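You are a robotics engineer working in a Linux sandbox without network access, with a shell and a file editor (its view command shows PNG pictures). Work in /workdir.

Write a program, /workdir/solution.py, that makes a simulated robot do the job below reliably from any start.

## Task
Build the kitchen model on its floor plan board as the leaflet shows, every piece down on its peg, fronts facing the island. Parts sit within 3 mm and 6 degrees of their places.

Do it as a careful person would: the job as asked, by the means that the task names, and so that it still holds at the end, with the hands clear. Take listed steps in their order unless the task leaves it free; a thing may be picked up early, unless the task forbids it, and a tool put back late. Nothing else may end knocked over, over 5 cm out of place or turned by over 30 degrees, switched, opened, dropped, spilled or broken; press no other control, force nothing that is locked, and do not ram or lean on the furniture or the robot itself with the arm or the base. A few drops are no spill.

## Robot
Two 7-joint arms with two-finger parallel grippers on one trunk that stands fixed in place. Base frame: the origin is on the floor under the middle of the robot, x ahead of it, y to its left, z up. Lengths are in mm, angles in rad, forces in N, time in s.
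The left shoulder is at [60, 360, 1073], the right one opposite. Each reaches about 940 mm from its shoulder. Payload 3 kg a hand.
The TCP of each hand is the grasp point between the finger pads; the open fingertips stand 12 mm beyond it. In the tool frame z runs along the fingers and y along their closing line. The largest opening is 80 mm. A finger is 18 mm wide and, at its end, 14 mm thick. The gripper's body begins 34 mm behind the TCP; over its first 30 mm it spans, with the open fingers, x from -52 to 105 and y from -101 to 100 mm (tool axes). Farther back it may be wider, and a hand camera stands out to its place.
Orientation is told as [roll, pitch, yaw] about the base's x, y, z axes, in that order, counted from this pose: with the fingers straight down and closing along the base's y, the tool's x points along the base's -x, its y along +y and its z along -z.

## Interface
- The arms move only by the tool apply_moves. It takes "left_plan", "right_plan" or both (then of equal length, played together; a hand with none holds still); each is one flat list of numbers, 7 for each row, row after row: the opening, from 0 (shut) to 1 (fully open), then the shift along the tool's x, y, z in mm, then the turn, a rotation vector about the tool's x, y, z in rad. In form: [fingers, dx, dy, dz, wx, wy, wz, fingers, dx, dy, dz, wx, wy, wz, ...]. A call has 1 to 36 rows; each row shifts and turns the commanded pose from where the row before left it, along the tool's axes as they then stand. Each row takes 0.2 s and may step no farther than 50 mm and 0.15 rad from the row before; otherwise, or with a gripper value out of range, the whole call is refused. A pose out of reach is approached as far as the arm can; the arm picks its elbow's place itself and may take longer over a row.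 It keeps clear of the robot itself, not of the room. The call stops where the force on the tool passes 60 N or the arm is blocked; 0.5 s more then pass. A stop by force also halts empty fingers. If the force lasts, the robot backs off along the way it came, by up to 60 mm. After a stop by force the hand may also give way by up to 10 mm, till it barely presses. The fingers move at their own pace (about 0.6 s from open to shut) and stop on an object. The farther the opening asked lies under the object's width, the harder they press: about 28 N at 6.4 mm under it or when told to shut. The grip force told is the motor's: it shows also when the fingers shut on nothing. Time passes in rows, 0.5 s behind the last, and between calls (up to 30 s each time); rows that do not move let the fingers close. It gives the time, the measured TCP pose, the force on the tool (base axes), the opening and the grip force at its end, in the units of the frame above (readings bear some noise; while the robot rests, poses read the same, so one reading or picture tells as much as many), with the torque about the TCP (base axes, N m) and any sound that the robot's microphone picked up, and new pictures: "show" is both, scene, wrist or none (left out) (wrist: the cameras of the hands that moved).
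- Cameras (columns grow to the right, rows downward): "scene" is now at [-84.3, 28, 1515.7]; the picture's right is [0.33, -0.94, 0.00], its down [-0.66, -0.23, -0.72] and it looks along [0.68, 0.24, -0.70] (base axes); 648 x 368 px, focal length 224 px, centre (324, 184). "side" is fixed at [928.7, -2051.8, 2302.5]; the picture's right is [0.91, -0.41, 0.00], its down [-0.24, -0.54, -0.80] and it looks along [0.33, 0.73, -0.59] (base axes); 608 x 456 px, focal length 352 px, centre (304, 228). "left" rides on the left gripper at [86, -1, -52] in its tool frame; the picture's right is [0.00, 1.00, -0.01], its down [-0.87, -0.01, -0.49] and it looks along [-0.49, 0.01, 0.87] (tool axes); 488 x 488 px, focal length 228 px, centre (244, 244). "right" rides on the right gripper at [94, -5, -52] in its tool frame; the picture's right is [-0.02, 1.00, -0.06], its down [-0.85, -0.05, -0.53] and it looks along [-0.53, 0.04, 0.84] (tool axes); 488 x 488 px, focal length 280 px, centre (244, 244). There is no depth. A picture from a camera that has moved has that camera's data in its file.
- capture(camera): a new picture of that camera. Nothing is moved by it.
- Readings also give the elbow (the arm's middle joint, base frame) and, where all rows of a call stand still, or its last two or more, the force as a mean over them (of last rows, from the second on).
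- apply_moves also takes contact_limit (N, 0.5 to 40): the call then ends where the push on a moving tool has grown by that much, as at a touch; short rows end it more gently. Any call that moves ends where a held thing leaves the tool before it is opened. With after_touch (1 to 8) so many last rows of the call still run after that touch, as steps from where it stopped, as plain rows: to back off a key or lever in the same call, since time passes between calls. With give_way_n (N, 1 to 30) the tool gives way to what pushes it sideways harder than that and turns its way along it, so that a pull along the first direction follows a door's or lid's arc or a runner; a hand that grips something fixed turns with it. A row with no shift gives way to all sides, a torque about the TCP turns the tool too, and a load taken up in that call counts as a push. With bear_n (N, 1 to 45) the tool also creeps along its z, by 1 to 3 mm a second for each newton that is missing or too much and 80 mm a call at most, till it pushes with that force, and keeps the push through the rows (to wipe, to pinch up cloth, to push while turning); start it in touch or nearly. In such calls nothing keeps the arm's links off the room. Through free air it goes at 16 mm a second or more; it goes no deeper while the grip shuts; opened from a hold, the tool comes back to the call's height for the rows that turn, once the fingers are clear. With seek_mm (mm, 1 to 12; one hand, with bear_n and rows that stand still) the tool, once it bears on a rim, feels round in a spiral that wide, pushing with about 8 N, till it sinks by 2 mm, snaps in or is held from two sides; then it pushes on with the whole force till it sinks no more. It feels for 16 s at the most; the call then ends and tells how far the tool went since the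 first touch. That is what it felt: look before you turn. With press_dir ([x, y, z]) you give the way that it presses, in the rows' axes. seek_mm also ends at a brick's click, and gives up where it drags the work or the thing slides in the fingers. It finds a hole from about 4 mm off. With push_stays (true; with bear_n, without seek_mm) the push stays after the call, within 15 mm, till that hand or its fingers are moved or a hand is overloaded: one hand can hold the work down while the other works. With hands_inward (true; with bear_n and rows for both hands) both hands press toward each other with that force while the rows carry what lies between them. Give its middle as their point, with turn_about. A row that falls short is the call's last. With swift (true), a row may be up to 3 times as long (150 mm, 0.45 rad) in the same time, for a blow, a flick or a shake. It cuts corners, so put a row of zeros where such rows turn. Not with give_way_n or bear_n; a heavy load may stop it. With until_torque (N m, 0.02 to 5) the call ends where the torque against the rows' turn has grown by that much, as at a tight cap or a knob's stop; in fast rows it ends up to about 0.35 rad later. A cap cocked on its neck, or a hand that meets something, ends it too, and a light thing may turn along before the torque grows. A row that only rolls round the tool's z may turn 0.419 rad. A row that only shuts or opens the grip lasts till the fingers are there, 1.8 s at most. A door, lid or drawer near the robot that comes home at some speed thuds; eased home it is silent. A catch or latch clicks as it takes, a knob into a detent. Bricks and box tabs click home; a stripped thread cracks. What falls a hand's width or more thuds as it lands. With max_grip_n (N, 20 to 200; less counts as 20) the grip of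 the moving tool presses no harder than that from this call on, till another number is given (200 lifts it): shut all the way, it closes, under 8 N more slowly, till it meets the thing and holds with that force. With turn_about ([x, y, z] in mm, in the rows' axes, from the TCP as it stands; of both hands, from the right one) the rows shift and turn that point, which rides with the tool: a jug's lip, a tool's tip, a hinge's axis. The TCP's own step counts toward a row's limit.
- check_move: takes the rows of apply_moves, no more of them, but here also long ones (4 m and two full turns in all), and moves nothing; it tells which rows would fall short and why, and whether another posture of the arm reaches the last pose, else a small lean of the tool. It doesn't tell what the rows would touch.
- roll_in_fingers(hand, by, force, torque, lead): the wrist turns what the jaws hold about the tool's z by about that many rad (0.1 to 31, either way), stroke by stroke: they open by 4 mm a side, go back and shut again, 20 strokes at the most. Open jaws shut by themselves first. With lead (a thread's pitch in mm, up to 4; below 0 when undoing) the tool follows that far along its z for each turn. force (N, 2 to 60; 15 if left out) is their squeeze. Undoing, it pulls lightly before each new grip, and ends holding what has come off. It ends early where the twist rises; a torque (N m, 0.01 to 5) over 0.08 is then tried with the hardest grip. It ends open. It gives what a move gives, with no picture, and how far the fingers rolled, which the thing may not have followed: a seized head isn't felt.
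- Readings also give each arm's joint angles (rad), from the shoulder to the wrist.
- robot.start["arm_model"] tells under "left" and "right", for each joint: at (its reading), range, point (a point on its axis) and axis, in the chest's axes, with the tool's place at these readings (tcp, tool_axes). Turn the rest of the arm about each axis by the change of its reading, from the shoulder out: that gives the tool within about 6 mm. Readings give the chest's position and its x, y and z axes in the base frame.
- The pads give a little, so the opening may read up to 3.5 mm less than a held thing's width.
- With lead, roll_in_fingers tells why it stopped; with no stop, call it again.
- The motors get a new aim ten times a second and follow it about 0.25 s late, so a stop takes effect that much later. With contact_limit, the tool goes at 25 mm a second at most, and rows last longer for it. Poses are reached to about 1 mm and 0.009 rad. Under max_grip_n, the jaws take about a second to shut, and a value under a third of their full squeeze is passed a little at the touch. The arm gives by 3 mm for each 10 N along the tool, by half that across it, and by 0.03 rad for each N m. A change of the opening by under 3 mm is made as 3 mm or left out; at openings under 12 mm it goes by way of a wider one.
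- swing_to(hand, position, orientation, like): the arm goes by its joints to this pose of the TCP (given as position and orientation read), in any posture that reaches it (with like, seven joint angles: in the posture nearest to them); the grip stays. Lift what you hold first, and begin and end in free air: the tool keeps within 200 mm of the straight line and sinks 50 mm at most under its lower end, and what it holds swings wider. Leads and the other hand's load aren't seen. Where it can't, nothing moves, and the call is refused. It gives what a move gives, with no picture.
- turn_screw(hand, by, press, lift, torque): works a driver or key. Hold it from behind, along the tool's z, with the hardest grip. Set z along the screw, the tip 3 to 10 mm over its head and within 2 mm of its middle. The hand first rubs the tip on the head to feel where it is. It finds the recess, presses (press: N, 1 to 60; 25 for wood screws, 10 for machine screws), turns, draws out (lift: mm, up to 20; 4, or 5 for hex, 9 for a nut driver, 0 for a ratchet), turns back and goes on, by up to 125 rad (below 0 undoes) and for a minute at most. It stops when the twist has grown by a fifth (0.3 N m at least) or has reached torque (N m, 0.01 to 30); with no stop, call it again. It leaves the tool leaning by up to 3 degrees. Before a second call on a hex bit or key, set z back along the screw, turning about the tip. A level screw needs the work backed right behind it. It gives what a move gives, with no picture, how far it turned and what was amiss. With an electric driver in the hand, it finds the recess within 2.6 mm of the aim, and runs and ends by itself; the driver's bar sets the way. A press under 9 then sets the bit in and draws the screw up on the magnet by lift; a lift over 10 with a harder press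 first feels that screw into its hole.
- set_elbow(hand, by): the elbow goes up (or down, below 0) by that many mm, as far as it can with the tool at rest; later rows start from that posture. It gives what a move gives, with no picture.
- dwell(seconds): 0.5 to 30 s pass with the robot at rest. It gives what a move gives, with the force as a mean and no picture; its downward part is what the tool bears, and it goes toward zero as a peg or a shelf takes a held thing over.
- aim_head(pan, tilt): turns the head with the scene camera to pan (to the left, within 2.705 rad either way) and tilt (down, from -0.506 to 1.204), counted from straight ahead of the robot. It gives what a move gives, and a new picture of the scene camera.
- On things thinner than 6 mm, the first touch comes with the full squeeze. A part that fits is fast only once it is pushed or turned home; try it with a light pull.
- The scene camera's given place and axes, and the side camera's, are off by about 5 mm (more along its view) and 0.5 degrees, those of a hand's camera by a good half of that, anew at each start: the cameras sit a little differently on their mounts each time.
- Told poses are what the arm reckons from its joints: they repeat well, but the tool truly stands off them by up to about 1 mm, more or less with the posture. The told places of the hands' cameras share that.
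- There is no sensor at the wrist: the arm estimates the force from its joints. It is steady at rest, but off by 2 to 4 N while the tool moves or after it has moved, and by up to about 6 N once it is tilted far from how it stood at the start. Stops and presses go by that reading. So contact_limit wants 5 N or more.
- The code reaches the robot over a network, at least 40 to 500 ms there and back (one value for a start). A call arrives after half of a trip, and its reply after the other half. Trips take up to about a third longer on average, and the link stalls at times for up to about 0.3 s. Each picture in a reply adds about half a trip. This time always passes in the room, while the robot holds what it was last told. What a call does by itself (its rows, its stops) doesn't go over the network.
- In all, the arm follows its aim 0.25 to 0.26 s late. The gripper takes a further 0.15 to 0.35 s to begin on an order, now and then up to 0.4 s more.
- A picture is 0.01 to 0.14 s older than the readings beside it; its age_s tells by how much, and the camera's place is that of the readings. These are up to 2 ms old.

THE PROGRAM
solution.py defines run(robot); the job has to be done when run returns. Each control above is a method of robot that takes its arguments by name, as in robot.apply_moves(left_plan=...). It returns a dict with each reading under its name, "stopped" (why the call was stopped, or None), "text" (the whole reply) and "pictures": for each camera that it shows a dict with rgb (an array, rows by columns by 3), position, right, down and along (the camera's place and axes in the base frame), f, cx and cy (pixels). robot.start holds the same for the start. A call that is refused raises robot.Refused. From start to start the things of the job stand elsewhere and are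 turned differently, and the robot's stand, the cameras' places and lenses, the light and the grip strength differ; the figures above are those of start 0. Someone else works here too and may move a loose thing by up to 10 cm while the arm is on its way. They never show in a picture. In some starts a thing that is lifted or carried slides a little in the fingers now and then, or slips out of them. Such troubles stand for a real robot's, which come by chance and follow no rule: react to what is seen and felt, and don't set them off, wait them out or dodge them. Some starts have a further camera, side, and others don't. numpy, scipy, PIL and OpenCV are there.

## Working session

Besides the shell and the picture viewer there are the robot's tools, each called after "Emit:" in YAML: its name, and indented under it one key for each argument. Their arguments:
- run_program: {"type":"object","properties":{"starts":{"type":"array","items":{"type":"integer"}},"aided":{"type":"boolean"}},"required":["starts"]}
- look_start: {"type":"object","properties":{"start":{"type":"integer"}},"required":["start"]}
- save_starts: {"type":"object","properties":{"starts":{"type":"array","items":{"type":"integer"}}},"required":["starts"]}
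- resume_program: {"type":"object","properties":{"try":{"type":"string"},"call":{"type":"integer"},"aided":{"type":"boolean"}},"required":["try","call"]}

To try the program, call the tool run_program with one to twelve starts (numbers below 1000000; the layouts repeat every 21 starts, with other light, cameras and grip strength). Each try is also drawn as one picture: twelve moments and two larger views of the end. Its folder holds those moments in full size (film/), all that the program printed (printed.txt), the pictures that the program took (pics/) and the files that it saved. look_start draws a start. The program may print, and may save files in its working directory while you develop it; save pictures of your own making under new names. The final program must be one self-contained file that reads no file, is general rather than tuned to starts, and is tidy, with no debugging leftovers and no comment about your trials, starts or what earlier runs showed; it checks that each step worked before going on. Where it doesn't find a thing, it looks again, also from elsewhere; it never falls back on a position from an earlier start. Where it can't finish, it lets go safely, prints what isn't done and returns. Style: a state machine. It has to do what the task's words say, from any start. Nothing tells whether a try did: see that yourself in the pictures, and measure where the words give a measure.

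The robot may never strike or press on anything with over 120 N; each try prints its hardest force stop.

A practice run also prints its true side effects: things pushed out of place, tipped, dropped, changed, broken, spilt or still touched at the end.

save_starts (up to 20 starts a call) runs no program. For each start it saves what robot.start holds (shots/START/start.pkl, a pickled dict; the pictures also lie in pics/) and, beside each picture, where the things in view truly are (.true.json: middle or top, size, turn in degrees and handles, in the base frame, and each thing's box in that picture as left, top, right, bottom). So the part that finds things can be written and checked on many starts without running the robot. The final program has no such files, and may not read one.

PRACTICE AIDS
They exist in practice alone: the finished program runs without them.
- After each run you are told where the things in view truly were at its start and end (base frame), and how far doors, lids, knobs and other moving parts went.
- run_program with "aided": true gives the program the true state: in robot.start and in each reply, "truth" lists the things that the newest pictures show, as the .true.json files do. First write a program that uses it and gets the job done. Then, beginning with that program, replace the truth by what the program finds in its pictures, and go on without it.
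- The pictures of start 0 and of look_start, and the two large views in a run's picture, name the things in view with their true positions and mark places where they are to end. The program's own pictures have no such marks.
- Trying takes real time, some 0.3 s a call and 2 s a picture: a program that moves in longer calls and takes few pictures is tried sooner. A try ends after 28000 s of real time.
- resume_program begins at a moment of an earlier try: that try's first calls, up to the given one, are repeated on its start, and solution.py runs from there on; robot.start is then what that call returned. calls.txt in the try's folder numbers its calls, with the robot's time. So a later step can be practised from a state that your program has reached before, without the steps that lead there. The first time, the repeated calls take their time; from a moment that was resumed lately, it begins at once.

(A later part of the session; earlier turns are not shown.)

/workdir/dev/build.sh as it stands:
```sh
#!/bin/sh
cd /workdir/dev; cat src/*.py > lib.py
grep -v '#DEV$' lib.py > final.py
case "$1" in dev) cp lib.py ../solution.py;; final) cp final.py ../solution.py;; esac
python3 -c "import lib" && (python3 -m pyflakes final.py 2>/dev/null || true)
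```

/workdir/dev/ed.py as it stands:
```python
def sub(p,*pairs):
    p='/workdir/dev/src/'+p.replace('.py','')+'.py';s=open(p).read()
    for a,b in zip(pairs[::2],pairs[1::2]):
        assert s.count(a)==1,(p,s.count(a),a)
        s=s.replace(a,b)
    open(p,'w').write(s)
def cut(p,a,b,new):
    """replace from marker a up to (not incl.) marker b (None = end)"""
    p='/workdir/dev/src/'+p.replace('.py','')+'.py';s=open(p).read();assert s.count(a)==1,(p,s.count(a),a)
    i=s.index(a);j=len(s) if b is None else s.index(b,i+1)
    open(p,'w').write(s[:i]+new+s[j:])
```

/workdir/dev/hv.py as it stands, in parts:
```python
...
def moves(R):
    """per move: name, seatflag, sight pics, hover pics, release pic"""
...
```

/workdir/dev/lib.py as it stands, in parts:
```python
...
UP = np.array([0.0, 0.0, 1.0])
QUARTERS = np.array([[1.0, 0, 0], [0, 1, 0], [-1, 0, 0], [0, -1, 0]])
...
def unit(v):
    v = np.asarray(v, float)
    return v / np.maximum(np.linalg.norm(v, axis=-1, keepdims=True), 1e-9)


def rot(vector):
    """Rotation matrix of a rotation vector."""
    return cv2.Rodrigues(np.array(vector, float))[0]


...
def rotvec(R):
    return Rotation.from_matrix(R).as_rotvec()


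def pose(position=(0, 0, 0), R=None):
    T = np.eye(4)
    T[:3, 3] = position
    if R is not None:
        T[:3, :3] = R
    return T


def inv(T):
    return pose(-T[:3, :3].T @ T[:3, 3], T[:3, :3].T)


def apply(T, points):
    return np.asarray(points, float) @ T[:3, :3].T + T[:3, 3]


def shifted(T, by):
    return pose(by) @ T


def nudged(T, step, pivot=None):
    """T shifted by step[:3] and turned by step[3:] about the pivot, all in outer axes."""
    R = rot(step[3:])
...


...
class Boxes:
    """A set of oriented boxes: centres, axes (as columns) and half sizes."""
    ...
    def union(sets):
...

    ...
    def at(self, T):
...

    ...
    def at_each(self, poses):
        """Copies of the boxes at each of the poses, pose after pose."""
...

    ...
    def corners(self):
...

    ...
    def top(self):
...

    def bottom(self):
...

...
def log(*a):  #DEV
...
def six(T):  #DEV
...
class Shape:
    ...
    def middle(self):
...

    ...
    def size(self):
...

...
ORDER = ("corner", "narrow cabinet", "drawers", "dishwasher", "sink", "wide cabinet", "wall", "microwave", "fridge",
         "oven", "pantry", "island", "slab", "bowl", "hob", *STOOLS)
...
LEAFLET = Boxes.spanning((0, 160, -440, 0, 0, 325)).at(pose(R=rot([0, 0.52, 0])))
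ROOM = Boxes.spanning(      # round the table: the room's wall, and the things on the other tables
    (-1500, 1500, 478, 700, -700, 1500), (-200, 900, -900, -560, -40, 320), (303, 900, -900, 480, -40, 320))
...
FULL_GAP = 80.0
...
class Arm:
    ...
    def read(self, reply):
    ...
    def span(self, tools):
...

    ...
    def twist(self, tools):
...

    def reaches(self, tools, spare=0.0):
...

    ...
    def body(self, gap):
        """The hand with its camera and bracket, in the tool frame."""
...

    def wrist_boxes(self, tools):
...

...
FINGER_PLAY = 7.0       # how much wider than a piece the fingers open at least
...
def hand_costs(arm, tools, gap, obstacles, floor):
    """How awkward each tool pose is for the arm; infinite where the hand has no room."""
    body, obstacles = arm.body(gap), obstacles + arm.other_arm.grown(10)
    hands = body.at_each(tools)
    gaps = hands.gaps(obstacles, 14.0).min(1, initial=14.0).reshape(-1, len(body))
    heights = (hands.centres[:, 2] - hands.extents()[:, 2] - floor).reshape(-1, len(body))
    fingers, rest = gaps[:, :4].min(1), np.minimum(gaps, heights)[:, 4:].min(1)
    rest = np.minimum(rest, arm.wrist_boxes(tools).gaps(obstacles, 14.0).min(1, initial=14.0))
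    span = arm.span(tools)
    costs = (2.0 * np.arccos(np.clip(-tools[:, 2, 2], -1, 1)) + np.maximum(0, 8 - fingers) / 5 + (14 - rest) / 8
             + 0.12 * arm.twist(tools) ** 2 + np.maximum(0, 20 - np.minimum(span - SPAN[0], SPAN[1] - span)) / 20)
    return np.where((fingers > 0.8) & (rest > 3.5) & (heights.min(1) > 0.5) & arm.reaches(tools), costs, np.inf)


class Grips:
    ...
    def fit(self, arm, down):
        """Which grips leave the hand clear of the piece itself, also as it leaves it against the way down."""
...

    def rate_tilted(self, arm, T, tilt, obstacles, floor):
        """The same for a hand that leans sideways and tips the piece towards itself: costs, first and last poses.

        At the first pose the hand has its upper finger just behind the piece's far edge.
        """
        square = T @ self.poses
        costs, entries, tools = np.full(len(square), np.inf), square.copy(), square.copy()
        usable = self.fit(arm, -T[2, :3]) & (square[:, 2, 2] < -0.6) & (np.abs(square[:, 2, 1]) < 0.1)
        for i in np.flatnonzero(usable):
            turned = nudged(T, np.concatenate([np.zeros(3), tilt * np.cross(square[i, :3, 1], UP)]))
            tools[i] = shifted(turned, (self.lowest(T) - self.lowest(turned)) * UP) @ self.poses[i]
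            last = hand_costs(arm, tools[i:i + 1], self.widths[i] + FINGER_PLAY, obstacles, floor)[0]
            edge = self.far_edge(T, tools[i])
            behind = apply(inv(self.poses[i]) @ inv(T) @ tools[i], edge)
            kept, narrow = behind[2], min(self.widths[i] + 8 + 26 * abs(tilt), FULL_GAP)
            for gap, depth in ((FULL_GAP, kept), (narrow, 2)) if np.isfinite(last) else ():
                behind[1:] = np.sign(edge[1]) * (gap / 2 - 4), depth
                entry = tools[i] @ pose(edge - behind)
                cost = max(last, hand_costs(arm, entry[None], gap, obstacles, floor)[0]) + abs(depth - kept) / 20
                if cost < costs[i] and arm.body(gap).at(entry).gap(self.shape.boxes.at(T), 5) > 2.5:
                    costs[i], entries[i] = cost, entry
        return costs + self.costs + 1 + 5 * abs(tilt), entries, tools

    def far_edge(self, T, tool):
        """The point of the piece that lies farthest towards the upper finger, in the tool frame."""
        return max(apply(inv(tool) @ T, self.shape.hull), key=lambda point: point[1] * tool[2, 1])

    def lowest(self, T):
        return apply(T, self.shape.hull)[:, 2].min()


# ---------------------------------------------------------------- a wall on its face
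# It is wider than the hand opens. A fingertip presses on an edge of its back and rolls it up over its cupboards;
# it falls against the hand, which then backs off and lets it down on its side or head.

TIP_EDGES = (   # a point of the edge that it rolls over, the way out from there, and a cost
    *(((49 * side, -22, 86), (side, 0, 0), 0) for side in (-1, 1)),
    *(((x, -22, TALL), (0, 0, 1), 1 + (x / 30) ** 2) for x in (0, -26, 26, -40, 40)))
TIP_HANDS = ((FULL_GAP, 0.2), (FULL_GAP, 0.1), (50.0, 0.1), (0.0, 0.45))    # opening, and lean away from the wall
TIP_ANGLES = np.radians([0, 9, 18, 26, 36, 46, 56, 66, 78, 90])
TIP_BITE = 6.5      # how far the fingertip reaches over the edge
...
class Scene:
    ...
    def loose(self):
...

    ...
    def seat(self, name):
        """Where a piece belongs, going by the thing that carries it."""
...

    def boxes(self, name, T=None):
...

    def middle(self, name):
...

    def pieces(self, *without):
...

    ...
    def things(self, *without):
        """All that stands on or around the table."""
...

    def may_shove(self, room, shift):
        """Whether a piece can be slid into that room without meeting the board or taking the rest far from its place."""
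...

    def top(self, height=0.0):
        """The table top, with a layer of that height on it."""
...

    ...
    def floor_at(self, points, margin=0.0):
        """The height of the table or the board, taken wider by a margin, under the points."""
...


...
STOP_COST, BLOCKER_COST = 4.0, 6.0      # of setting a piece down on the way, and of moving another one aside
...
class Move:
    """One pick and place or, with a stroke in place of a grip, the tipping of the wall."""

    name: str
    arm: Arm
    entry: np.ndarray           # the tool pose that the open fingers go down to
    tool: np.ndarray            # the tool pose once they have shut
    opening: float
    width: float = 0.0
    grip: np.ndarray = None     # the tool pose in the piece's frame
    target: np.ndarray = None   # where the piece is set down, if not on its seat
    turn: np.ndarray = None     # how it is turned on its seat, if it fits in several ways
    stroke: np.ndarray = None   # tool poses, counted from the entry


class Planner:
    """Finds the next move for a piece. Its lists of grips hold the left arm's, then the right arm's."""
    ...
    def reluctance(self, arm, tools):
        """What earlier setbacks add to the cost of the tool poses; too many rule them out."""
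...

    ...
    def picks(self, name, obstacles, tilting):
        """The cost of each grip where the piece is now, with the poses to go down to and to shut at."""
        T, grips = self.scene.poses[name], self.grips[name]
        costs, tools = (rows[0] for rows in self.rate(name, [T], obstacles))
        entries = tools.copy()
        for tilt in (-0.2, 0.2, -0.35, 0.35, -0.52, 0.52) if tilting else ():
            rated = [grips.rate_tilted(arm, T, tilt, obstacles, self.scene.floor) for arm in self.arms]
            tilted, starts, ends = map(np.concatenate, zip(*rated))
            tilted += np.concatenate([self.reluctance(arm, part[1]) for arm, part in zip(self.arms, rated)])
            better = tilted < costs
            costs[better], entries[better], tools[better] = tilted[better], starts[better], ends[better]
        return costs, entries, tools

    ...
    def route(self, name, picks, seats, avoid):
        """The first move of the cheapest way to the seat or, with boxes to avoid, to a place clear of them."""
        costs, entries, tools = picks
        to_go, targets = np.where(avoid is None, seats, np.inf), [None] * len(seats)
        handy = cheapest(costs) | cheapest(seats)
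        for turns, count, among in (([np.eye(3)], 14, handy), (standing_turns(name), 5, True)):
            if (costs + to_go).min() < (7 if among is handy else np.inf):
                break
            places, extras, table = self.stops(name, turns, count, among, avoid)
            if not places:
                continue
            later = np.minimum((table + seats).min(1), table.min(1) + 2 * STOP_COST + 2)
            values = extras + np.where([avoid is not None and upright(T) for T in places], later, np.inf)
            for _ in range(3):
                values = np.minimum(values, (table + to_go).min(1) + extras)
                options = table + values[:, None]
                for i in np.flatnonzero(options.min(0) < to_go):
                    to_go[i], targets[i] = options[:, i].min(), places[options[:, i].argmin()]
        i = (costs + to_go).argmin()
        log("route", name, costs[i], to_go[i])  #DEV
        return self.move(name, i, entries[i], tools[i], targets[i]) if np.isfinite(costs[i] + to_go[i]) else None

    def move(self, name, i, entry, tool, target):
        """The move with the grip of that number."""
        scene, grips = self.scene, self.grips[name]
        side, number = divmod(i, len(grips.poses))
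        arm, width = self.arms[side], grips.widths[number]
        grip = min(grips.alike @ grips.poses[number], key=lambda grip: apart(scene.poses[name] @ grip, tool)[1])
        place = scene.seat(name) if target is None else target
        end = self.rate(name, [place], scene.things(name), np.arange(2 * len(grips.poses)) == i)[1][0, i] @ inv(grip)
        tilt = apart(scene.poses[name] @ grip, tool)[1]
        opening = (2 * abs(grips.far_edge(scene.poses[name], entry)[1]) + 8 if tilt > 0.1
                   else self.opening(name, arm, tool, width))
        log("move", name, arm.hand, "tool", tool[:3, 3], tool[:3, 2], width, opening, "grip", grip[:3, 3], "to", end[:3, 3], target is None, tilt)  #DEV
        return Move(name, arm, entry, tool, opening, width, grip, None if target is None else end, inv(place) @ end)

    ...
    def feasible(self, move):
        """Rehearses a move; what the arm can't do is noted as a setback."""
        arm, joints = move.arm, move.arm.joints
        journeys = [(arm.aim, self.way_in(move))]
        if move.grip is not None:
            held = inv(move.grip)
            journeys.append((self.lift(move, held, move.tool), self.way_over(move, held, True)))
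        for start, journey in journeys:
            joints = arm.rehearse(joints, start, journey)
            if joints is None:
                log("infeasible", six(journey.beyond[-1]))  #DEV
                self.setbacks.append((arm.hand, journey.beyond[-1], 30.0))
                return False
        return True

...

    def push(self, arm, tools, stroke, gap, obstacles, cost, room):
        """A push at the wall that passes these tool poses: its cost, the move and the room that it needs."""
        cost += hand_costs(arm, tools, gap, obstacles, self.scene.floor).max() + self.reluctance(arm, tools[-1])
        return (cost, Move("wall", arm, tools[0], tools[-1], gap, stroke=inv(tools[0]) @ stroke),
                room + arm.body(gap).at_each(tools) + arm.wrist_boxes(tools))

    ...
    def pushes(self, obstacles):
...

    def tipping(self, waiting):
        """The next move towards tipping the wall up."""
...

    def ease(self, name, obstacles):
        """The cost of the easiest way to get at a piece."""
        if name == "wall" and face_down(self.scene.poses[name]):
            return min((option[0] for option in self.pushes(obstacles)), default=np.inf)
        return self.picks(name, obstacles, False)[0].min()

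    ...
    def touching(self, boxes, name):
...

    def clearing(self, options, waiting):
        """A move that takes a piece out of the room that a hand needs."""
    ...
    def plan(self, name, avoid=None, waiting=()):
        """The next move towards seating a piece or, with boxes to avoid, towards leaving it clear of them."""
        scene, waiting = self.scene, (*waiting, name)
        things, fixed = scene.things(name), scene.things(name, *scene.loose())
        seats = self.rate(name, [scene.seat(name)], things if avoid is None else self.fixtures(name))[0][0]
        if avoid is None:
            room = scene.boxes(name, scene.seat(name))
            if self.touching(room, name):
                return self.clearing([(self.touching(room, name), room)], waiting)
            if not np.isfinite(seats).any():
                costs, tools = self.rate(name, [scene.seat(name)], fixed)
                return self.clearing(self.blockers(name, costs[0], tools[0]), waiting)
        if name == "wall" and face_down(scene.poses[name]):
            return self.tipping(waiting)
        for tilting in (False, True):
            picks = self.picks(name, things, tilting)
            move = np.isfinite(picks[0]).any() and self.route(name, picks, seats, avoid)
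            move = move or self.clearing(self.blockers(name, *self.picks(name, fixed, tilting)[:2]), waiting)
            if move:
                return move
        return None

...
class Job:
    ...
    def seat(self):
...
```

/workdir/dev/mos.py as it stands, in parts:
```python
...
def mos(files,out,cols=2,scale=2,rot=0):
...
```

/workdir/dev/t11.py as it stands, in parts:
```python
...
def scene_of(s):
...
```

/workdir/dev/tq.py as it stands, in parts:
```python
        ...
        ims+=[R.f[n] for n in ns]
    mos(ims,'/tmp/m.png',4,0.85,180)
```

```bash
cd /workdir/dev; cat > tp.py <<'E'
import sys,re
for run in sys.argv[1:]:
    print('####',run)
    L=open(f'../runs/{run}/log.txt').read().split('\n')
    note='';cur=None;n=0
    for l in L:
        if l.startswith('tipping'): note=re.sub(r"array|'left',|\s+|\.(?=[,\]])",'',l[8:])
        if l.startswith('== TIP_UP'): cur=[l.split('=')[-1],note]; n+=1
        elif cur is not None:
            if l.startswith('=='):
                print(' '.join(cur)); cur=None
            elif l.startswith('stroke'):
                f=l.split('[')[-1].strip(' ]').split(); cur.append('%s%s:%.0f'%(l.split()[1],'' if l.split()[2]=='True' else '!',float(f[2])))
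            elif l.startswith('give'): cur.append('give%.1f'%float(l.split()[1]))
            elif l.startswith('WALL'): cur.append('<'+re.sub(r'\.0|,','',l[5:])+'>')
            elif 'TROUBLE' in l: cur.append('TROUBLE')
E
python3 tp.py 015_start{5,8,13,14,20,22}; grep -A1 "stroke bear" ../runs/015_start5/log.txt
```

```text
#### 015_start5
273.4 3.848(([40,-22,108]),80.0,0.2,1,1,0.12,False,623)() entry:2 press:6 give3.7 roll:8 roll2:0 roll3:0 down:0 <A end [895 535 744] 78 -105 12> back:-0 <A RESULT [895 535 744] 78 -105 12>
328.6 2.867(([26,-22,108]),80.0,0.2,1,1,0.12,False,673)() entry:2 press:8 give3.8 more:8 bear:8 <B end [852 546 786] 180 -106 54> back:-1 <B RESULT [852 546 786] 180 -106 54>
#### 015_start8
221.4 6.313(([-26,-22,110]),80.0,0.2,1,-1,0,True,696)() entry:1 press:0 give-0.1 roll:0 roll2:-0 roll3:0 down:2 <A end [914 480 752] 78 -2 12> back:1 <A RESULT [914 480 752] 78 -2 12>
276.9 2.421(([-26,-22,110]),80.0,0.2,1,-1,0,False,696)() entry:1 press:6 give3.8 more:6 bear!:13 <B end [921 531 752] 78 -5 12> back:-1 <B RESULT [921 531 752] 78 -5 12>
332.9 3.288(([-41,-22,110]),80.0,0.2,1,-1,0,False,690)() entry:2 press:6 give3.9 roll:7 roll2:9 roll3:0 down:2 <C end [937 581 752] 78 -11 12> back:1 <C RESULT [937 581 752] 78 -11 12>
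390.1 3.921(([-41,-22,110]),80.0,0.2,1,-1,0,False,708)() entry:1 press:6 give3.8 roll:5 roll2:1 roll3:-0 down:1 <A end [951 621 752] 78 -15 12> back:0 <A RESULT [951 621 752] 78 -15 12>
#### 015_start13
294.0 0.49(([-47,-21,82]),80.0,0.2,-1,-1,0,False,619)() entry:-0 press:3 give1.8 roll:10 roll2:-0 roll3:-0 down:-1 <A end [657 318 760] 78 -147 15> back:-0 <A RESULT [657 318 760] 78 -147 15>
347.9 1.256(([-47,-21,82]),80.0,0.2,-1,-1,0.12,False,603)() entry:1 press:3 give1.7 more:8 bear!:11 <B end [664 292 757] 78 -134 12> back:-2 <B RESULT [664 292 757] 78 -134 12>
403.5 0.74(([47,-21,82]),80.0,0.2,1,-1,0,False,422)() entry:-1 press:3 give1.6 roll:10 roll2:-1 roll3:-2 down:-2 <C end [687 289 757] 78 -150 12> back:-2 <C RESULT [687 289 757] 78 -150 12>
453.9 1.285(([-47,-21,82]),80.0,0.2,1,-1,0.12,False,660)() TROUBLE
486.8 1.39(([47,-21,82]),80.0,0.2,-1,-1,0.12,False,492)() entry:-0 press:2 give1.2 roll:11 roll2:-1 roll3:-1 down:-2 <A end [710 276 757] 78 -161 12> back:-2 <A RESULT [710 276 757] 78 -161 12>
539.8 0.543(([-47,-21,82]),80.0,0.2,-1,-1,0,False,671)() entry:-1 press:2 give1.7 more:5 bear!:13 <B end [711 266 757] 78 -148 12> back:-2 <B RESULT [711 266 757] 78 -148 12>
595.3 0.603(([-47,-21,82]),80.0,0.2,-1,-1,0,False,644)() entry:-0 press:4 give3.0 roll:7 roll2:-1 roll3:-1 down:-1 <C end [705 249 757] 78 -140 12> back:-2 <C RESULT [705 249 757] 78 -140 12>
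653.7 0.656(([-47,-21,82]),80.0,0.2,-1,-1,0,False,618)() entry:-1 press:2 give2.1 roll:8 roll2:-0 roll3:-0 down:-0 <A end [707 233 757] 78 -129 12> back:-2 <A RESULT [707 233 757] 78 -129 12>
704.7 0.671(([-47,-21,82]),80.0,0.2,1,1,0,False,590)() entry:-3 press:2 give2.2 more:5 bear!:3 <B end [713 226 757] 78 -118 12> back:-1 <B RESULT [713 226 757] 78 -118 12>
764.2 0.607(([-47,-21,82]),80.0,0.2,1,1,0,False,568)() entry:-0 press:2 give1.8 roll:8 roll2:-0 roll3:-0 down:-2 <C end [725 225 757] 78 -105 12> back:-0 <C RESULT [725 225 757] 78 -105 12>
#### 015_start14
324.7 2.752(([51,-23,89]),80.0,0.2,1,-1,0.28,False,596)() entry:2 press:8 give3.4 roll:7 roll2:9 roll3:-0 down:0 <A end [828 435 753] 97 155 23> back:-0 <A RESULT [828 435 753] 97 155 23>
#### 015_start20
235.4 0.837(([-46,-21,82]),80.0,0.1,-1,-1,0,False,691)() entry:1 press:7 give3.8 roll:4 roll2:8 roll3:6 down:2 <A end [683 351 763] 87 180 13> back:1 <A RESULT [683 351 763] 87 180 13>
301.2 1.125(([-46,-21,82]),80.0,0.2,-1,-1,0.12,False,678)() entry:2 press:8 give3.2 more:9 bear:2 <B end [674 338 765] 87 -164 15> back:1 <B RESULT [674 337 763] 87 -165 13>
410.9 0.506(([-46,-21,82]),80.0,0.2,-1,-1,0,False,648)() entry:2 press:9 give3.5 roll:-0 roll2:1 roll3:2 down:3 <C end [675 336 763] 87 -165 13> back:2 <C RESULT [675 336 763] 87 -165 13>
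474.3 0.506(([-46,-21,82]),80.0,0.2,-1,-1,0,False,648)() entry:2 press:9 give3.4 roll:1 roll2:0 roll3:2 down:2 <A end [675 336 763] 87 -165 13> back:-1 <A RESULT [675 336 763] 87 -165 13>
536.8 0.506(([-46,-21,82]),80.0,0.2,-1,-1,0,False,648)() entry:2 press:10 give3.7 more:7 bear:9 <B end [692 342 790] 90 -165 40> back:1 <B RESULT [680 320 767] 78 -149 17>
599.9 0.578(([-46,-21,82]),80.0,0.2,-1,-1,0,False,619)() entry:0 press:5 give1.1 roll:10 roll2:11 roll3:2 down:3 <C end [679 300 767] 78 -140 17> back:2 <C RESULT [679 300 767] 78 -140 17>
659.7 0.636(([-46,-21,82]),80.0,0.2,-1,-1,0,False,594)() entry:4 press:7 give1.9 roll:10 roll2:8 roll3:2 down:3 <A end [682 288 767] 78 -136 17> back:2 <A RESULT [682 288 767] 78 -136 17>
723.9 0.664(([-46,-21,82]),80.0,0.2,-1,-1,0,False,586)() entry:2 press:4 give1.2 more:9 bear:3 <B end [683 264 766] 75 -126 16> back:-0 <B RESULT [684 258 764] 75 -123 14>
786.0 0.654(([-46,-21,82]),80.0,0.2,1,1,0,False,554)() entry:1 press:4 give0.0 roll:9 roll2:8 roll3:3 down:1 <C end [690 253 767] 78 -113 17> back:1 <C RESULT [690 253 767] 78 -113 17>
#### 015_start22
241.4 4.043(([42,-23,115]),80.0,0.2,-1,-1,0,False,615)() entry:3 press:10 give3.9 roll:8 roll2:1 roll3:-0 down:-0 <A end [870 362 769] 81 -164 21> back:-2 <A RESULT [870 362 769] 81 -164 21>
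297.9 2.213(([28,-23,115]),80.0,0.2,1,1,0,False,638)() entry:1 press:14 give7.5 more:13 bear!:13 <B end [857 402 806] 180 -164 58> back:-1 <B RESULT [857 402 806] 180 -164 58>
stroke bear True [25.37  1.07 21.71] [-1.45 -0.22 11.1 ] None [-3.8  0.2  7.8]
t: 343.9
```

```bash
cd /workdir/dev
cat src/00_head.py | sed -n 1,195p | grep -E "^def |^class |    def |^[A-Z_]+ =" ; cat src/60_scene.py; sed -n '/^def hand_boxes/,/^def hand_screen/p' src/10_shapes.py; cat t11.py par.sh
```

```text
HANDS = ("left", "right")
UP = np.array([0.0, 0.0, 1.0])
QUARTERS = np.array([[1.0, 0, 0], [0, 1, 0], [-1, 0, 0], [0, -1, 0]])
FINGERS_DOWN = np.diag([-1.0, 1.0, -1.0])
def unit(v):
def rot(vector):
def rot_z(angle):
def rotvec(R):
def pose(position=(0, 0, 0), R=None):
def inv(T):
def apply(T, points):
def shifted(T, by):
def nudged(T, step, pivot=None):
def yaw_of(T):
def wrap(angle):
def apart(A, B):
def between(A, B, share):
def nearest_on(path, T):
def ramp(value, none, full):
CORNER_SIGNS = np.array(list(itertools.product((-1.0, 1.0), repeat=3)))
class Boxes:
    def __init__(self, centres=(), axes=(), halves=()):
    def spanning(*spans):
    def union(sets):
    def __len__(self):
    def __add__(self, other):
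    def __getitem__(self, which):
    def at(self, T):
    def scaled(self, factor):
    def at_each(self, poses):
    def grown(self, by):
    def corners(self):
    def extents(self):
    def top(self):
    def bottom(self):
    def hide(self, eye, points):
    def distances(self, points):
    def gaps(self, other, far=60.0):
    def gap(self, other, far=60.0):


# ---------------------------------------------------------------- what is where

class Scene:
    """The table, the board and the pieces, as last seen."""

    def __init__(self, table, board, scale):
        self.table, self.poses, self.seated = table, {}, []
        self.origins = {}       # where each thing was first found
        self.measure(board, scale)

    def measure(self, board, scale):
        """Takes the table's height and the kit's size from the board."""
        self.poses["board"], self.scale, self.kit, self.floor = board, scale, kit_at(scale), board[2, 3]
        self.table = shifted(self.table, (self.floor - self.table[2, 3]) * UP)
        self.leaflet = self.table @ shifted(LEAFLET_PLACE, (-20, 55, 0))

    @property
    def board(self):
        return self.poses["board"]

    def loose(self):
        return [name for name in ORDER if name in self.poses and name not in self.seated]

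    def next_piece(self):
        return next((name for name in ORDER if name not in self.seated), None)

    def unseat(self, name):
        """Takes a piece, and what it carries, off the list of the seated ones."""
        self.seated = [other for other in self.seated if other != name]
        for other in self.riders(name):
            self.unseat(other)

    def forget(self, name):
        self.unseat(name)
        self.poses.pop(name, None)

    def riders(self, name):
        return [other for other in self.seated if CARRIERS.get(other, "board") == name]

    def update(self, name, T):
        """Gives a thing a new pose; what is seated on it goes along."""
        for other in self.riders(name):
            self.update(other, T @ inv(self.poses[name]) @ self.poses[other])
        self.poses[name] = T

    def sits(self, name, T, play):
        """Whether a piece at that pose, give or take that level play, is down on its peg."""
        offset, turns = inv(self.seat(name)) @ T, turns_alike(name)
        return (np.hypot(*offset[:2, 3]) < play and abs(offset[2, 3]) < 3 and offset[2, 2] > np.cos(0.1)
                and (turns > 2 or abs(wrap(yaw_of(offset) * turns)) < play / 28 * turns))

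    def seat(self, name):
        """Where a piece belongs, going by the thing that carries it."""
        base = CARRIERS[name] if CARRIERS.get(name) in self.seated else "board"
        own = inv(SEATS.get(base, np.eye(4))) @ SEATS[name]
        return self.poses[base] @ pose(own[:3, 3] * self.scale, own[:3, :3])

    def boxes(self, name, T=None):
        return self.kit[name].boxes.at(self.poses[name] if T is None else T)

    def middle(self, name):
        return apply(self.poses[name], self.kit[name].middle)

    def pieces(self, *without):
        return Boxes.union(self.boxes(name) for name in self.poses if name not in ("board", *without))

    def screens(self, *without):
        """What can hide a piece from a camera."""
        return self.pieces(*without) + LEAFLET.at(self.leaflet)

    def things(self, *without):
        """All that stands on or around the table."""
        return ROOM.at(self.table) + LEAFLET.grown(6).at(self.leaflet) + self.boxes("board") + self.pieces(*without)

    def may_shove(self, room, shift):
        """Whether a piece can be slid into that room without meeting the board or taking the rest far from its place."""
        if "rest" in self.poses and room.gap(self.boxes("rest")) < 5:
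            if np.linalg.norm(self.middle("rest") + shift - self.origins["rest"]) > 36:
                return False
        return room.gap(self.things("rest", *self.loose())) > 2

    def top(self, height=0.0):
        """The table top, with a layer of that height on it."""
        x, y = np.array(TABLE_SIZE) / 2
        return Boxes.spanning((-x, x, -y, y, -40, height)).at(self.table)

    def headroom(self):
        """What an empty hand keeps clear of until it has looked: all that a piece could fill."""
        return self.top((TALL + 8) * self.scale)

    def rise_to_clear(self, boxes):
        """How far the boxes have to rise to be well above all pieces."""
        return self.headroom().top() + 15 - boxes.bottom()

    def floor_at(self, points, margin=0.0):
        """The height of the table or the board, taken wider by a margin, under the points."""
        inside = np.abs(apply(inv(self.board), points)[..., :2]) < self.kit["board"].size[:2] / 2 + margin
        return self.floor + inside.all(-1) * BOARD_TOP * self.scale
def hand_boxes(gap):
    """The gripper in its tool frame, without the camera: two fingertips, two finger roots, then the body."""
    half = gap / 2
    fingers = [(-9, 9, side * half, side * (half + 14.5), -8, 12) for side in (-1, 1)]
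    roots = [(-11, 11, side * (half + 7), side * (half + 27), -34, -8) for side in (-1, 1)]
    return Boxes.spanning(*fingers, *roots, (-22, 22, -104, 103, -65, -34), (-30, 30, -106, 103, -125, -65),
                          (-53, -22, -16, 16, -82, -45), (-44, 44, -44, 44, -310, -105), (-72, 0, -76, 76, -158, -112))


def pads_shape():
    """The dark pads of the fully open fingers, in the tool frame."""
    shape = Shape(1.5)
    for side in (-1, 1):
        shape.prism(rectangle(16.3, 8.9, 0, 44.25 * side), -5.1, 10.6, "dark", upper=rectangle(16.3, 10.5, 0, 45.03 * side))
    return shape


def hand_screen(gap):
from ds import *
def scene_of(s):
    d=load(s);B,sc,m=pickle.load(open(f'/workdir/data/cal{s}.pkl','rb'))
    S=Scene(TT[s],B,sc);S.poses=pickle.load(open(f'/workdir/data/poses{s}.pkl','rb'));S.leaflet=pickle.load(open(f'/workdir/data/leaf{s}.pkl','rb'))
    for n,T in true_poses(d['truth'].values(),sc).items():
        if n in ORDER[:-2] or n=='rest': T[2,3]=S.floor;S.poses[n]=T
    S.origins={n:S.middle(n) for n in S.poses}
    arms=[Arm(Rb(d),h) for h in HANDS]
    for a in arms:
        q=np.array([0,-0.87,0,2.13,0,1.89,0.]);a.joints=a.track(q,a.sweep(a.chain(q)[0],a.home),Boxes())[-1];a.aim=a.tool=a.home
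    return S,arms
if __name__=='__main__':
  LOG[0]=open('/tmp/t11_%s.log'%sys.argv[1],'w')
  for s in [int(x) for x in sys.argv[1:]]:
    S,arms=scene_of(s);P=Planner(S,arms);out=[];t=time.time();log('=====',s)
    for k in range(45):
        if len(S.seated)==17: break
        n=ORDER[len(S.seated)]
        m=P.next_move()
        out+=['x']*len(P.setbacks);P.setbacks=[]
        if not m: out.append(n.upper()+'!!');S.poses[n]=S.seat(n);S.seated.append(n);continue
        if m.stroke is not None:
            T=S.poses['wall']
            if m.note[0]=='shove': S.poses['wall']=shifted(T,SHOVE*unit((m.tool-m.entry)[:3,3]));out.append('SHOVE')
            else:
                p=m.note[1];o=np.array([0,0,1.]) if p[2]>100*S.scale else np.array([np.sign(p[0]),0,0]);S.poses['wall']=Tumble(S.kit['wall'],T,p,o,S.floor).poses[-1];out.append('TIP<'+n[:3])
            continue
        tl=apart(m.entry,m.tool)[0]>.01
        if m.target is None: S.poses[n]=S.seat(n);S.seated.append(n);out+=[n[:4]+'~']*int(tl)
        else: S.poses[m.name]=m.target;out.append(m.name[:4]+'~'*int(tl)+('' if m.name==n else '<'+n[:3]))
    print(s,k,round(time.time()-t),' '.join(out),flush=True)
#!/bin/sh
export OMP_NUM_THREADS=1 OPENBLAS_NUM_THREADS=1
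(timeout 570 python3 $1 1 2 3 4 5 6 7 8 9 10 > /tmp/a.txt 2>&1 &  timeout 570 python3 $1 12 13 14 15 16 17 18 19 20 21 > /tmp/b.txt 2>&1; wait); cat /tmp/a.txt /tmp/b.txt | grep -v '^  File "/nix' | cut -c1-${2:-400}
```

```bash
cd /workdir/dev; grep -n -A32 "move wall" ../runs/014_start18/log.txt | head -50 | cut -c1-200
```

```text
441:move wall left tool [415.06 470.31 836.8 ] [ 0.05  0.49 -0.87] 29.384 80.0 grip [  0.    -6.86 101.28] to [664.83 225.16 760.17] True 0.52
442-== REACH t=665.6
443-  pic 344 left
444-sight wall [-0.   -0.28  0.    0.    0.    0.13] tool [ -1.25  41.55 -71.38  -0.    -0.     0.  ]
445-  ERR wall [-0.9  0.2  0.3] yaw 0.2 tilt 0.0 0
446-== GRASP t=679.5
447-  pic 348 left
448-sight wall [-0.31  0.    0.    0.    0.    0.01] tool [-1.89  0.37 -0.01  0.11 -0.01  0.01]
449-  ERR wall [-1.2  0.2  0.3] yaw 0.2 tilt 0.0 0
450-closed 0.0 29.384 [-1.7  0.6 -0.9]
451-TROUBLE GRASP the fingers haven't got the wall squarely
452-== RECOVER t=696.3
453-== SEARCH t=699.9
454-  TRUE moved wall [421.0, 519.0, 801.0] -> [420.0, 512.0, 760.0] -6.0 -> -5.0 tilt 78
455-  pic 358 left
456-  pic 361 left
457-  pic 364 left
458-  pic 367 left
459-  pic 370 left
460-  pic 373 left
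461-look 336 6 0.805
462-  review board 0.758 1498 [ 0.35 -0.35  0.    0.    0.   -0.17]
463-  refit wall 6 0.027 0.055 [ 2.09 -0.2  -5.63 -1.97 -7.93 -1.16]
464-  review wall 0.027 [1.45 0.81 0.   0.   0.   0.68] False
465-[] []
466-['wall'] [[0.82, 0.24]]
467-[] []
468-[] []
469-[] []
470-[] []
471-[] []
472-[] []
473-[] []
```

```bash
cd /workdir/dev; cp -r src src_014; python3 - <<'E'
from ed import *
cut('50_grips','    def rate_tilted(',None,'''    def rate_tilted(self, arm, T, tilt, obstacles, floor):
        """The same for a hand that leans sideways and tips the piece towards itself.

        It also gives the share of the tilt that the closing fingers bring about before the hand moves.
        """
        tools = T @ self.poses
        costs, shares = np.full(len(tools), np.inf), np.zeros(len(tools))
        for i in np.flatnonzero(self.fit(arm, -T[2, :3]) & (tools[:, 2, 2] < -0.6) & (np.abs(tools[:, 2, 1]) < 0.1)):
            tools[i] = self.tipped(T, tilt * np.cross(tools[i, :3, 1], UP)) @ self.poses[i]
            last = hand_costs(arm, tools[i:i + 1], self.widths[i] + FINGER_PLAY, obstacles, floor)[0]
            for share in (0, 0.14 / abs(tilt)) if np.isfinite(last) else ():
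                entry, gap = self.tilting(T, self.poses[i], tools[i], self.widths[i], share)[0]
                cost = max(last, hand_costs(arm, entry[None], gap, obstacles, floor)[0]) + share
                if (cost < costs[i] and self.far_edge(T, entry)[2] < 6
                        and arm.body(gap).at(entry).gap(self.shape.boxes.at(T), 5) > 2.5):
                    costs[i], shares[i] = cost, share
        return costs + self.costs + 1 + 5 * abs(tilt), tools, shares

    def tilting(self, T, grip, tool, width, first):
        """The tool poses and openings that tip a piece into a grip. They leave it no room to fall."""
        turn = rotvec((tool @ inv(T @ grip))[:3, :3])
        edge, stroke = self.far_edge(T, tool), []
        for share in np.linspace(first, 1, 4):
            skew = (1 - share) * np.linalg.norm(turn)
            now, last = (apply(inv(tool) @ self.tipped(T, part * turn) @ inv(T) @ tool, edge) for part in (share, 1))
            gap = width / np.cos(skew) + (12 - last[2]) * np.tan(skew) + 4
            stroke.append((tool @ pose(now - (last[0], np.sign(edge[1]) * gap / 2, last[2])), gap))
        entry = stroke[0][0]
        return [(entry, min(2 * abs(self.far_edge(T, entry)[1]) + 8, FULL_GAP))] + stroke

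    def tipped(self, T, turn):
        turned = nudged(T, np.concatenate([np.zeros(3), turn]))
        return shifted(turned, (self.lowest(T) - self.lowest(turned)) * UP)

    def far_edge(self, T, tool):
        """The point of the piece that lies farthest towards the upper finger, in the tool frame."""
        return max(apply(inv(tool) @ T, self.shape.hull), key=lambda point: point[1] * tool[2, 1])

    def lowest(self, T):
        return apply(T, self.shape.hull)[:, 2].min()


# ---------------------------------------------------------------- a wall on its face
# It is wider than the hand opens. The hand leans over, slips its lower finger under a side of the plate, where the
# cupboards hold it off the table, and raises that side until the plate stands between the fingers.

SCOOP = (   # the wall's rise and the hand's lean (degrees), the wall's slide, the opening, and the least bite
    (0, 41, -10, FULL_GAP, 0), (0, 41, 4, FULL_GAP, 0), (4, 44, 8, FULL_GAP, 0), (9, 48, 12, FULL_GAP, 0),
    (21, 48, 17, FULL_GAP, 0), (34, 48, 21, 30, 0), (45, 44, 24, 30, 0), (56, 34, 27, 30, 0), (56, 34, 27, 30, 17),
    (60, 30, 27, 16, 17))
SHOVE = 28.0        # how far the wall is pushed along first, where there is no room for that


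def face_down(T):
    return T[2, 1] > 0.85


def scooping(T, scale, floor, side, finger):
    """The tool poses and openings that scoop the wall up by one side with one finger, and its poses on the way."""
    edge = scale * np.array([49.0 * side, -8, 64])
    inward = -side * unit(T[:3, 0] * [1, 1, 0])
    axis, height = np.cross(UP, inward), apply(T, edge)[2] - floor
    hinge = apply(T, edge) + 98 * scale * inward - height * UP
    slope, first_lean = np.arcsin(side * T[2, 0]), np.radians(SCOOP[0][1])
    bite = np.clip((height - 13.5 * np.sin(first_lean)) / np.cos(first_lean), 0, 14)
    stroke, poses = [], []
    for rise, lean, slide, gap, least in SCOOP:
        rise, lean = np.radians([rise, lean])
        wall = pose(hinge + slide * inward, rot(np.clip(rise - slope, 0, 1.2 * rise) * axis)) @ shifted(T, -hinge)
        normal = np.cos(lean) * inward + np.sin(lean) * UP
        normal = unit(normal - (normal @ wall[:3, 2] + 0.1 * (gap == FULL_GAP)) * wall[:3, 2])
        across = unit(np.cross(UP, normal))
        R = np.column_stack([finger * across, finger * normal, np.cross(across, normal)])
        pad = np.array([8.5 * np.sign(R[:, 0] @ wall[:3, 2]), -finger * gap / 2, 12 - max(bite, least)])
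        stroke.append((pose(apply(wall, edge), R) @ pose(-pad), gap))
        poses.append(wall)
    return stroke, np.array(poses)
''')
sub('65_plan','''    """One pick and place or, with a stroke in place of a grip, the tipping of the wall."""

    name: str
    arm: Arm
    entry: np.ndarray           # the tool pose that the open fingers go down to
    tool: np.ndarray            # the tool pose once they have shut
    opening: float
    width: float = 0.0
''','''    """One pick and place or, without a grip, a push."""

    name: str
    arm: Arm
    stroke: list                # tool poses and openings, from where the fingers go down to where they shut
    width: float = 0.0
''','''    stroke: np.ndarray = None   # tool poses, counted from the entry
''','''
    entry = property(lambda self: self.stroke[0][0])
    opening = property(lambda self: self.stroke[0][1])
    tool = property(lambda self: self.stroke[-1][0])
''','''with the poses to go down to and to shut at."""''','''its tool pose and, if tilted, the fingers' share of the tilt."""''',
'''        entries = tools.copy()
''','''        shares = np.zeros(len(costs))
''','tilted, starts, ends = map','tilted, ends, firsts = map',
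'''            costs[better], entries[better], tools[better] = tilted[better], starts[better], ends[better]
        return costs, entries, tools''','''            costs[better], tools[better], shares[better] = tilted[better], ends[better], firsts[better]
        return costs, tools, shares''','costs, entries, tools = picks','costs, tools, shares = picks','self.move(name, i, entries[i], tools[i], targets[i])','self.move(name, i, tools[i], shares[i], targets[i])',
'def move(self, name, i, entry, tool, target):','def move(self, name, i, tool, share, target):',
'''        opening = (2 * abs(grips.far_edge(scene.poses[name], entry)[1]) + 8 if tilt > 0.1
                   else self.opening(name, arm, tool, width))
''','''        stroke = (grips.tilting(scene.poses[name], grip, tool, width, share) if tilt > 0.1
                  else [(tool, self.opening(name, arm, tool, width))])
''','width, opening, "grip"','width, stroke[0][1], "grip"','Move(name, arm, entry, tool, opening, width,','Move(name, arm, stroke, width,')
cut('65_plan','    def push(self','    def ease(','''    def at_wall(self, move, obstacles, cost, room):
        """The cost of a move that handles the wall on its face, the move, and the room that it needs."""
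        arm = move.arm
        cost += max(hand_costs(arm, tool[None], gap, obstacles, self.scene.floor - 3)[0] for tool, gap in move.stroke)
        room += Boxes.union(arm.body(gap).at(tool) + arm.wrist_boxes(tool[None]) for tool, gap in move.stroke)
        return cost + self.reluctance(arm, move.tool), move, room

    def scoops(self, T, obstacles):
        """The moves that scoop the wall up from that pose, clear of the obstacles."""
        scene, shape, options = self.scene, self.scene.kit["wall"], []
        for arm, side, finger in itertools.product(self.arms, (-1, 1), (-1, 1)):
            stroke, poses = scooping(T, scene.scale, scene.floor_at(apply(T, shape.middle + (55 * side, 0, 0))), side, finger)
            move = Move("wall", arm, stroke, 16 * scene.scale, inv(poses[-1]) @ stroke[-1][0])
            move.note = arm.hand, side, finger, round(arm.span(move.tool))  #DEV
            room = shape.boxes.at_each(shifted(poses[1:], 3 * UP))
            squeeze = np.clip(-room.gap(obstacles), 0, 20)
            options.append(self.at_wall(move, obstacles, squeeze / 2, room))
        return [option for option in options if np.isfinite(option[0])]

    def shoves(self, T, obstacles):
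        """The pushes that slide the wall to where it can be scooped up. Its rest may go along, but not far."""
        scene, shape, options = self.scene, self.scene.kit["wall"], []
        for out in QUARTERS[:, [0, 2, 1]]:
            way = -unit(T[:3, :3] @ out * [1, 1, 0])
            room = shape.boxes.at(shifted(T, SHOVE * way))
            later = [option[0] for option in self.scoops(shifted(T, SHOVE * way), obstacles)]
            start = apply(T, shape.middle * [1, 0, 1] + out * shape.size / 2) - 14 * way + 8 * UP
            for arm, facing in itertools.product(self.arms, (-way, way)) if later and scene.may_shove(room, SHOVE * way) else ():
                R = np.column_stack([facing, np.cross(facing, UP), -UP])
                move = Move("wall", arm, [(pose(start + length * way, R), 40.0) for length in (0, SHOVE + 5)])
                move.note = "shove", out  #DEV
                options.append(self.at_wall(move, obstacles, min(later), room))
        return [option for option in options if np.isfinite(option[0])]

    def raisings(self, obstacles):
        T = self.scene.poses["wall"]
        return self.scoops(T, obstacles) or self.shoves(T, obstacles)

    def raise_wall(self, waiting):
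        """The next move towards getting the wall off its face."""
        options = [(cost, move, self.touching(room, "wall"), room)
                   for cost, move, room in self.raisings(self.scene.things(*self.scene.loose()))]
        for _, move, names, room in sorted(options, key=lambda option: option[0] + BLOCKER_COST * len(option[2])):
            log("tipping", _, move.note, names)  #DEV
            move = self.clearing([(names, room)], waiting) if names else move
            if move:
                return move
        return None

''')
sub('65_plan','self.pushes(obstacles)','self.raisings(obstacles)','self.tipping(waiting)','self.raise_wall(waiting)',
'''        if move.grip is not None:
            held = inv(move.grip)''','''        if move.turn is not None:
            held = inv(move.grip)''')
sub('50_grips','''    return np.where((fingers > 0.8) & (rest > 3.5) & (heights.min(1) > 0.5) & arm.reaches(tools), costs, np.inf)''',
'''    clear = (fingers > 0.8) & (rest > 3.5) & (heights.min(1) > 0.5)
    return np.where(clear & (tools[:, 2, 2] < -0.45) & arm.reaches(tools), costs, np.inf)''')
E
sh build.sh; cat > t23.py <<'E'
from t11 import *
for s in [int(x) for x in sys.argv[1:]]:
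    S,arms=scene_of(s);P=Planner(S,arms)
    for n in ORDER[:6]: S.poses[n]=S.seat(n);S.seated.append(n)
    T=S.poses['wall'];print('==',s,face_down(T),T[:3,3],T[:3,2],T[2,0].round(2))
    fixed=S.things(*S.loose())
    for side in (-1,1):
      for finger in (-1,1):
        st,ps=scooping(T,S.scale,S.floor,side,finger);a=arms[0]
        tools=np.array([t for t,g in st])
        def gp(o): return min((a.body(g).at(t)+a.wrist_boxes(t[None])).gap(o) for t,g in st)
        room=S.kit['wall'].boxes.at_each(shifted(ps[1:],3*UP))
        print(side,finger,'span',a.span(tools).max().round(),'twist',a.twist(tools).max().round(1),'room',round(gp(ROOM.at(S.table))),'board',round(gp(S.boxes('board'))),'seated',round(gp(S.pieces('rest',*S.loose()))),'rest',round(gp(S.boxes('rest'))) if 'rest' in S.poses else None,'leaf',round(gp(LEAFLET.at(S.leaflet))),'tip',(a.body(80)[:2].at(tools[0]).bottom()-S.floor).round(1),(a.body(80)[2:].at(tools[0]).bottom()-S.floor).round(1),'wallroom',round(room.gap(S.things('rest',*S.loose()))),round(room.gap(fixed)))
    for c,m,r in P.raisings(fixed): print('   ',round(c,1),m.note,P.touching(r,'wall'))
print(np.array([[*six(inv(st[i][0])@st[i+1][0]),st[i+1][1]] for i in range(len(st)-1)]));print(inv(ps[-1])@st[-1][0])
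E
python3 t23.py 1 5 8 13 14 20 21
```

```text
== 1 True [867.68 333.72 787.23] [-0.21  0.97 -0.14] -0.01
-1 -1 span 898.0 twist 0.8 room -169 board 60 seated 60 rest 38 leaf 60 tip 0.9 3.8 wallroom 48 0
-1 1 span 898.0 twist 2.5 room -169 board 60 seated 60 rest 38 leaf 60 tip 0.9 3.1 wallroom 48 0
1 -1 span 682.0 twist 2.8 room -31 board 30 seated 22 rest -9 leaf 60 tip -0.4 2.4 wallroom -24 -24
1 1 span 682.0 twist 0.6 room -30 board 30 seated 22 rest -9 leaf 60 tip -0.4 1.8 wallroom -24 -24
== 5 True [898.84 523.94 749.78] [-0.93  0.36  0.07] 0.0
-1 -1 span 821.0 twist 0.3 room -146 board 60 seated 60 rest 52 leaf 60 tip -0.5 3.4 wallroom 60 -7
-1 1 span 821.0 twist 3.0 room -146 board 60 seated 60 rest 52 leaf 60 tip -0.5 2.8 wallroom 60 -7
1 -1 span 691.0 twist 3.0 room 6 board 28 seated 7 rest 12 leaf 60 tip -0.5 3.4 wallroom 7 4
1 1 span 691.0 twist 0.3 room 7 board 25 seated 7 rest 12 leaf 60 tip -0.5 2.8 wallroom 7 4
    2.4 ('left', 1, 1, 691) ()
== 8 True [905.49 524.   752.36] [ 0.02 -0.98  0.2 ] -0.09
-1 -1 span 727.0 twist 2.7 room 60 board 44 seated 59 rest -13 leaf 60 tip 1.9 8.7 wallroom 60 3
-1 1 span 727.0 twist 0.7 room 60 board 44 seated 59 rest -13 leaf 60 tip 1.9 8.1 wallroom 60 3
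1 -1 span 939.0 twist 1.2 room -76 board 60 seated 60 rest 55 leaf 60 tip -0.2 6.3 wallroom 60 -15
1 1 span 939.0 twist 2.0 room -76 board 60 seated 60 rest 55 leaf 60 tip -0.2 5.7 wallroom 60 -15
== 13 True [646.8  286.96 757.79] [-0.16  0.97  0.19] 0.13
-1 -1 span 659.0 twist 0.4 room 25 board 60 seated 60 rest 39 leaf 60 tip -0.2 6.2 wallroom 44 -18
-1 1 span 659.0 twist 2.9 room 25 board 60 seated 60 rest 39 leaf 60 tip -0.2 5.6 wallroom 44 -18
1 -1 span 454.0 twist 2.3 room 60 board 60 seated 60 rest -16 leaf 60 tip 3.5 10.2 wallroom 60 5
1 1 span 454.0 twist 1.0 room 60 board 59 seated 60 rest -16 leaf 60 tip 3.5 9.6 wallroom 60 5
    10.9 ('left', -1, -1, 538) ()
== 14 True [821.   395.68 749.4 ] [-0.13  0.99  0.04] 0.0
-1 -1 span 865.0 twist 0.7 room 35 board 60 seated 60 rest 39 leaf 60 tip -0.6 3.1 wallroom 60 6
-1 1 span 865.0 twist 2.5 room 35 board 60 seated 60 rest 39 leaf 60 tip -0.6 2.4 wallroom 60 6
1 -1 span 638.0 twist 2.3 room 60 board 60 seated 46 rest 59 leaf 60 tip -0.6 3.1 wallroom 60 6
1 1 span 638.0 twist 1.0 room 46 board 60 seated 46 rest 59 leaf 60 tip -0.6 2.4 wallroom 60 6
    3.0 ('left', 1, -1, 638) ('fridge', 'oven', 'left stool')
    2.6 ('left', 1, 1, 638) ('fridge', 'left stool')
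== 20 True [690.81 302.55 767.41] [0.17 0.99 0.04] 0.0
-1 -1 span 745.0 twist 0.9 room -35 board 60 seated 60 rest 55 leaf 60 tip -0.6 3.1 wallroom 60 -19
-1 1 span 745.0 twist 2.4 room -35 board 60 seated 60 rest 55 leaf 60 tip -0.6 2.4 wallroom 60 -19
1 -1 span 517.0 twist 2.1 room 60 board 60 seated 49 rest -3 leaf 60 tip -0.6 3.1 wallroom 60 4
1 1 span 517.0 twist 1.2 room 60 board 60 seated 50 rest -3 leaf 60 tip -0.6 2.4 wallroom 60 4
    3.9 ('shove', array([ 0.,  0., -1.])) ('oven', 'pantry', 'island')
    3.4 ('shove', array([ 0.,  0., -1.])) ('oven', 'island')
== 21 True [752.41 427.64 778.48] [ 0.81 -0.57 -0.14] -0.01
-1 -1 span 623.0 twist 3.1 room 60 board -9 seated -25 rest -4 leaf 60 tip 5.5 8.3 wallroom 15 3
-1 1 span 623.0 twist 0.3 room 60 board -9 seated -27 rest -4 leaf 60 tip 5.5 7.7 wallroom 15 3
1 -1 span 775.0 twist 0.2 room 60 board 60 seated 37 rest -4 leaf 60 tip 4.5 7.3 wallroom -25 -25
1 1 span 775.0 twist 3.1 room 60 board 60 seated 37 rest -4 leaf 60 tip 4.5 6.6 wallroom -25 -25
[[ 0.16 10.56  9.19  0.    0.    0.   80.  ]
 [ 0.61  9.87 -3.53 -2.92  0.69 -0.75 80.  ]
 [ 0.53 10.85 -3.41 -3.94  0.84 -0.81 80.  ]
 [ 0.16 23.56 -0.44  0.03  0.84 -0.76 80.  ]
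 [ 1.08  0.72  4.19  0.65  6.77 -6.19 30.  ]
 [-3.91 19.99  6.68  3.79 -0.47  0.47 30.  ]
 [-4.24 19.01 10.31  9.82 -0.9   1.13 30.  ]
 [ 0.    0.    3.    0.    0.    0.   30.  ]
 [-1.18 -0.92  2.42  3.94 -0.21  0.35 16.  ]]
[[ 0.08 -0.   -1.   41.94]
 [ 0.    1.   -0.    0.23]
 [ 1.   -0.    0.08 54.12]
 [ 0.    0.    0.    1.  ]]
```

```bash
cd /workdir/dev; cat > t24.py <<'E'
from t11 import *
from mos import mos
def topview(S,c,extra=(),k=0.8,size=440,tag=''):
    im=np.full((size,size,3),255,np.uint8)
    def px(p): return np.int32(np.stack([size/2-(p[...,1]-c[1])*k,size/2-(p[...,0]-c[0])*k],-1))
    def dr(B,col):
        for cs in B.corners().reshape(-1,8,3): cv2.polylines(im,[cv2.convexHull(px(cs))],True,col,1)
    dr(ROOM.at(S.table),(0,0,0));dr(S.top(),(150,150,150));dr(LEAFLET.at(S.leaflet),(0,200,200));dr(S.boxes('board')[:1],(0,160,0))
    for n in S.poses:
        if n!='board':
            dr(S.boxes(n),{'wall':(255,0,0),'rest':(200,140,0)}.get(n,(0,0,255) if S.kit[n].size[2]>80 else (130,130,255)))
    for B,col in extra: dr(B,col)
    cv2.putText(im,tag,(5,20),0,.7,(0,0,0));return im
if __name__=='__main__':
  ims=[]
  for s in [int(x) for x in sys.argv[1:]]:
    S,arms=scene_of(s)
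    for n in ORDER[:6]: S.poses[n]=S.seat(n);S.seated.append(n)
    ims.append(topview(S,S.middle('wall')-[90,40,0],tag=str(s)))
  mos(ims,'/tmp/m.png',4,1)
E
python3 t24.py 1 5 8 13 14 20 21
```

```text
(no output)
```

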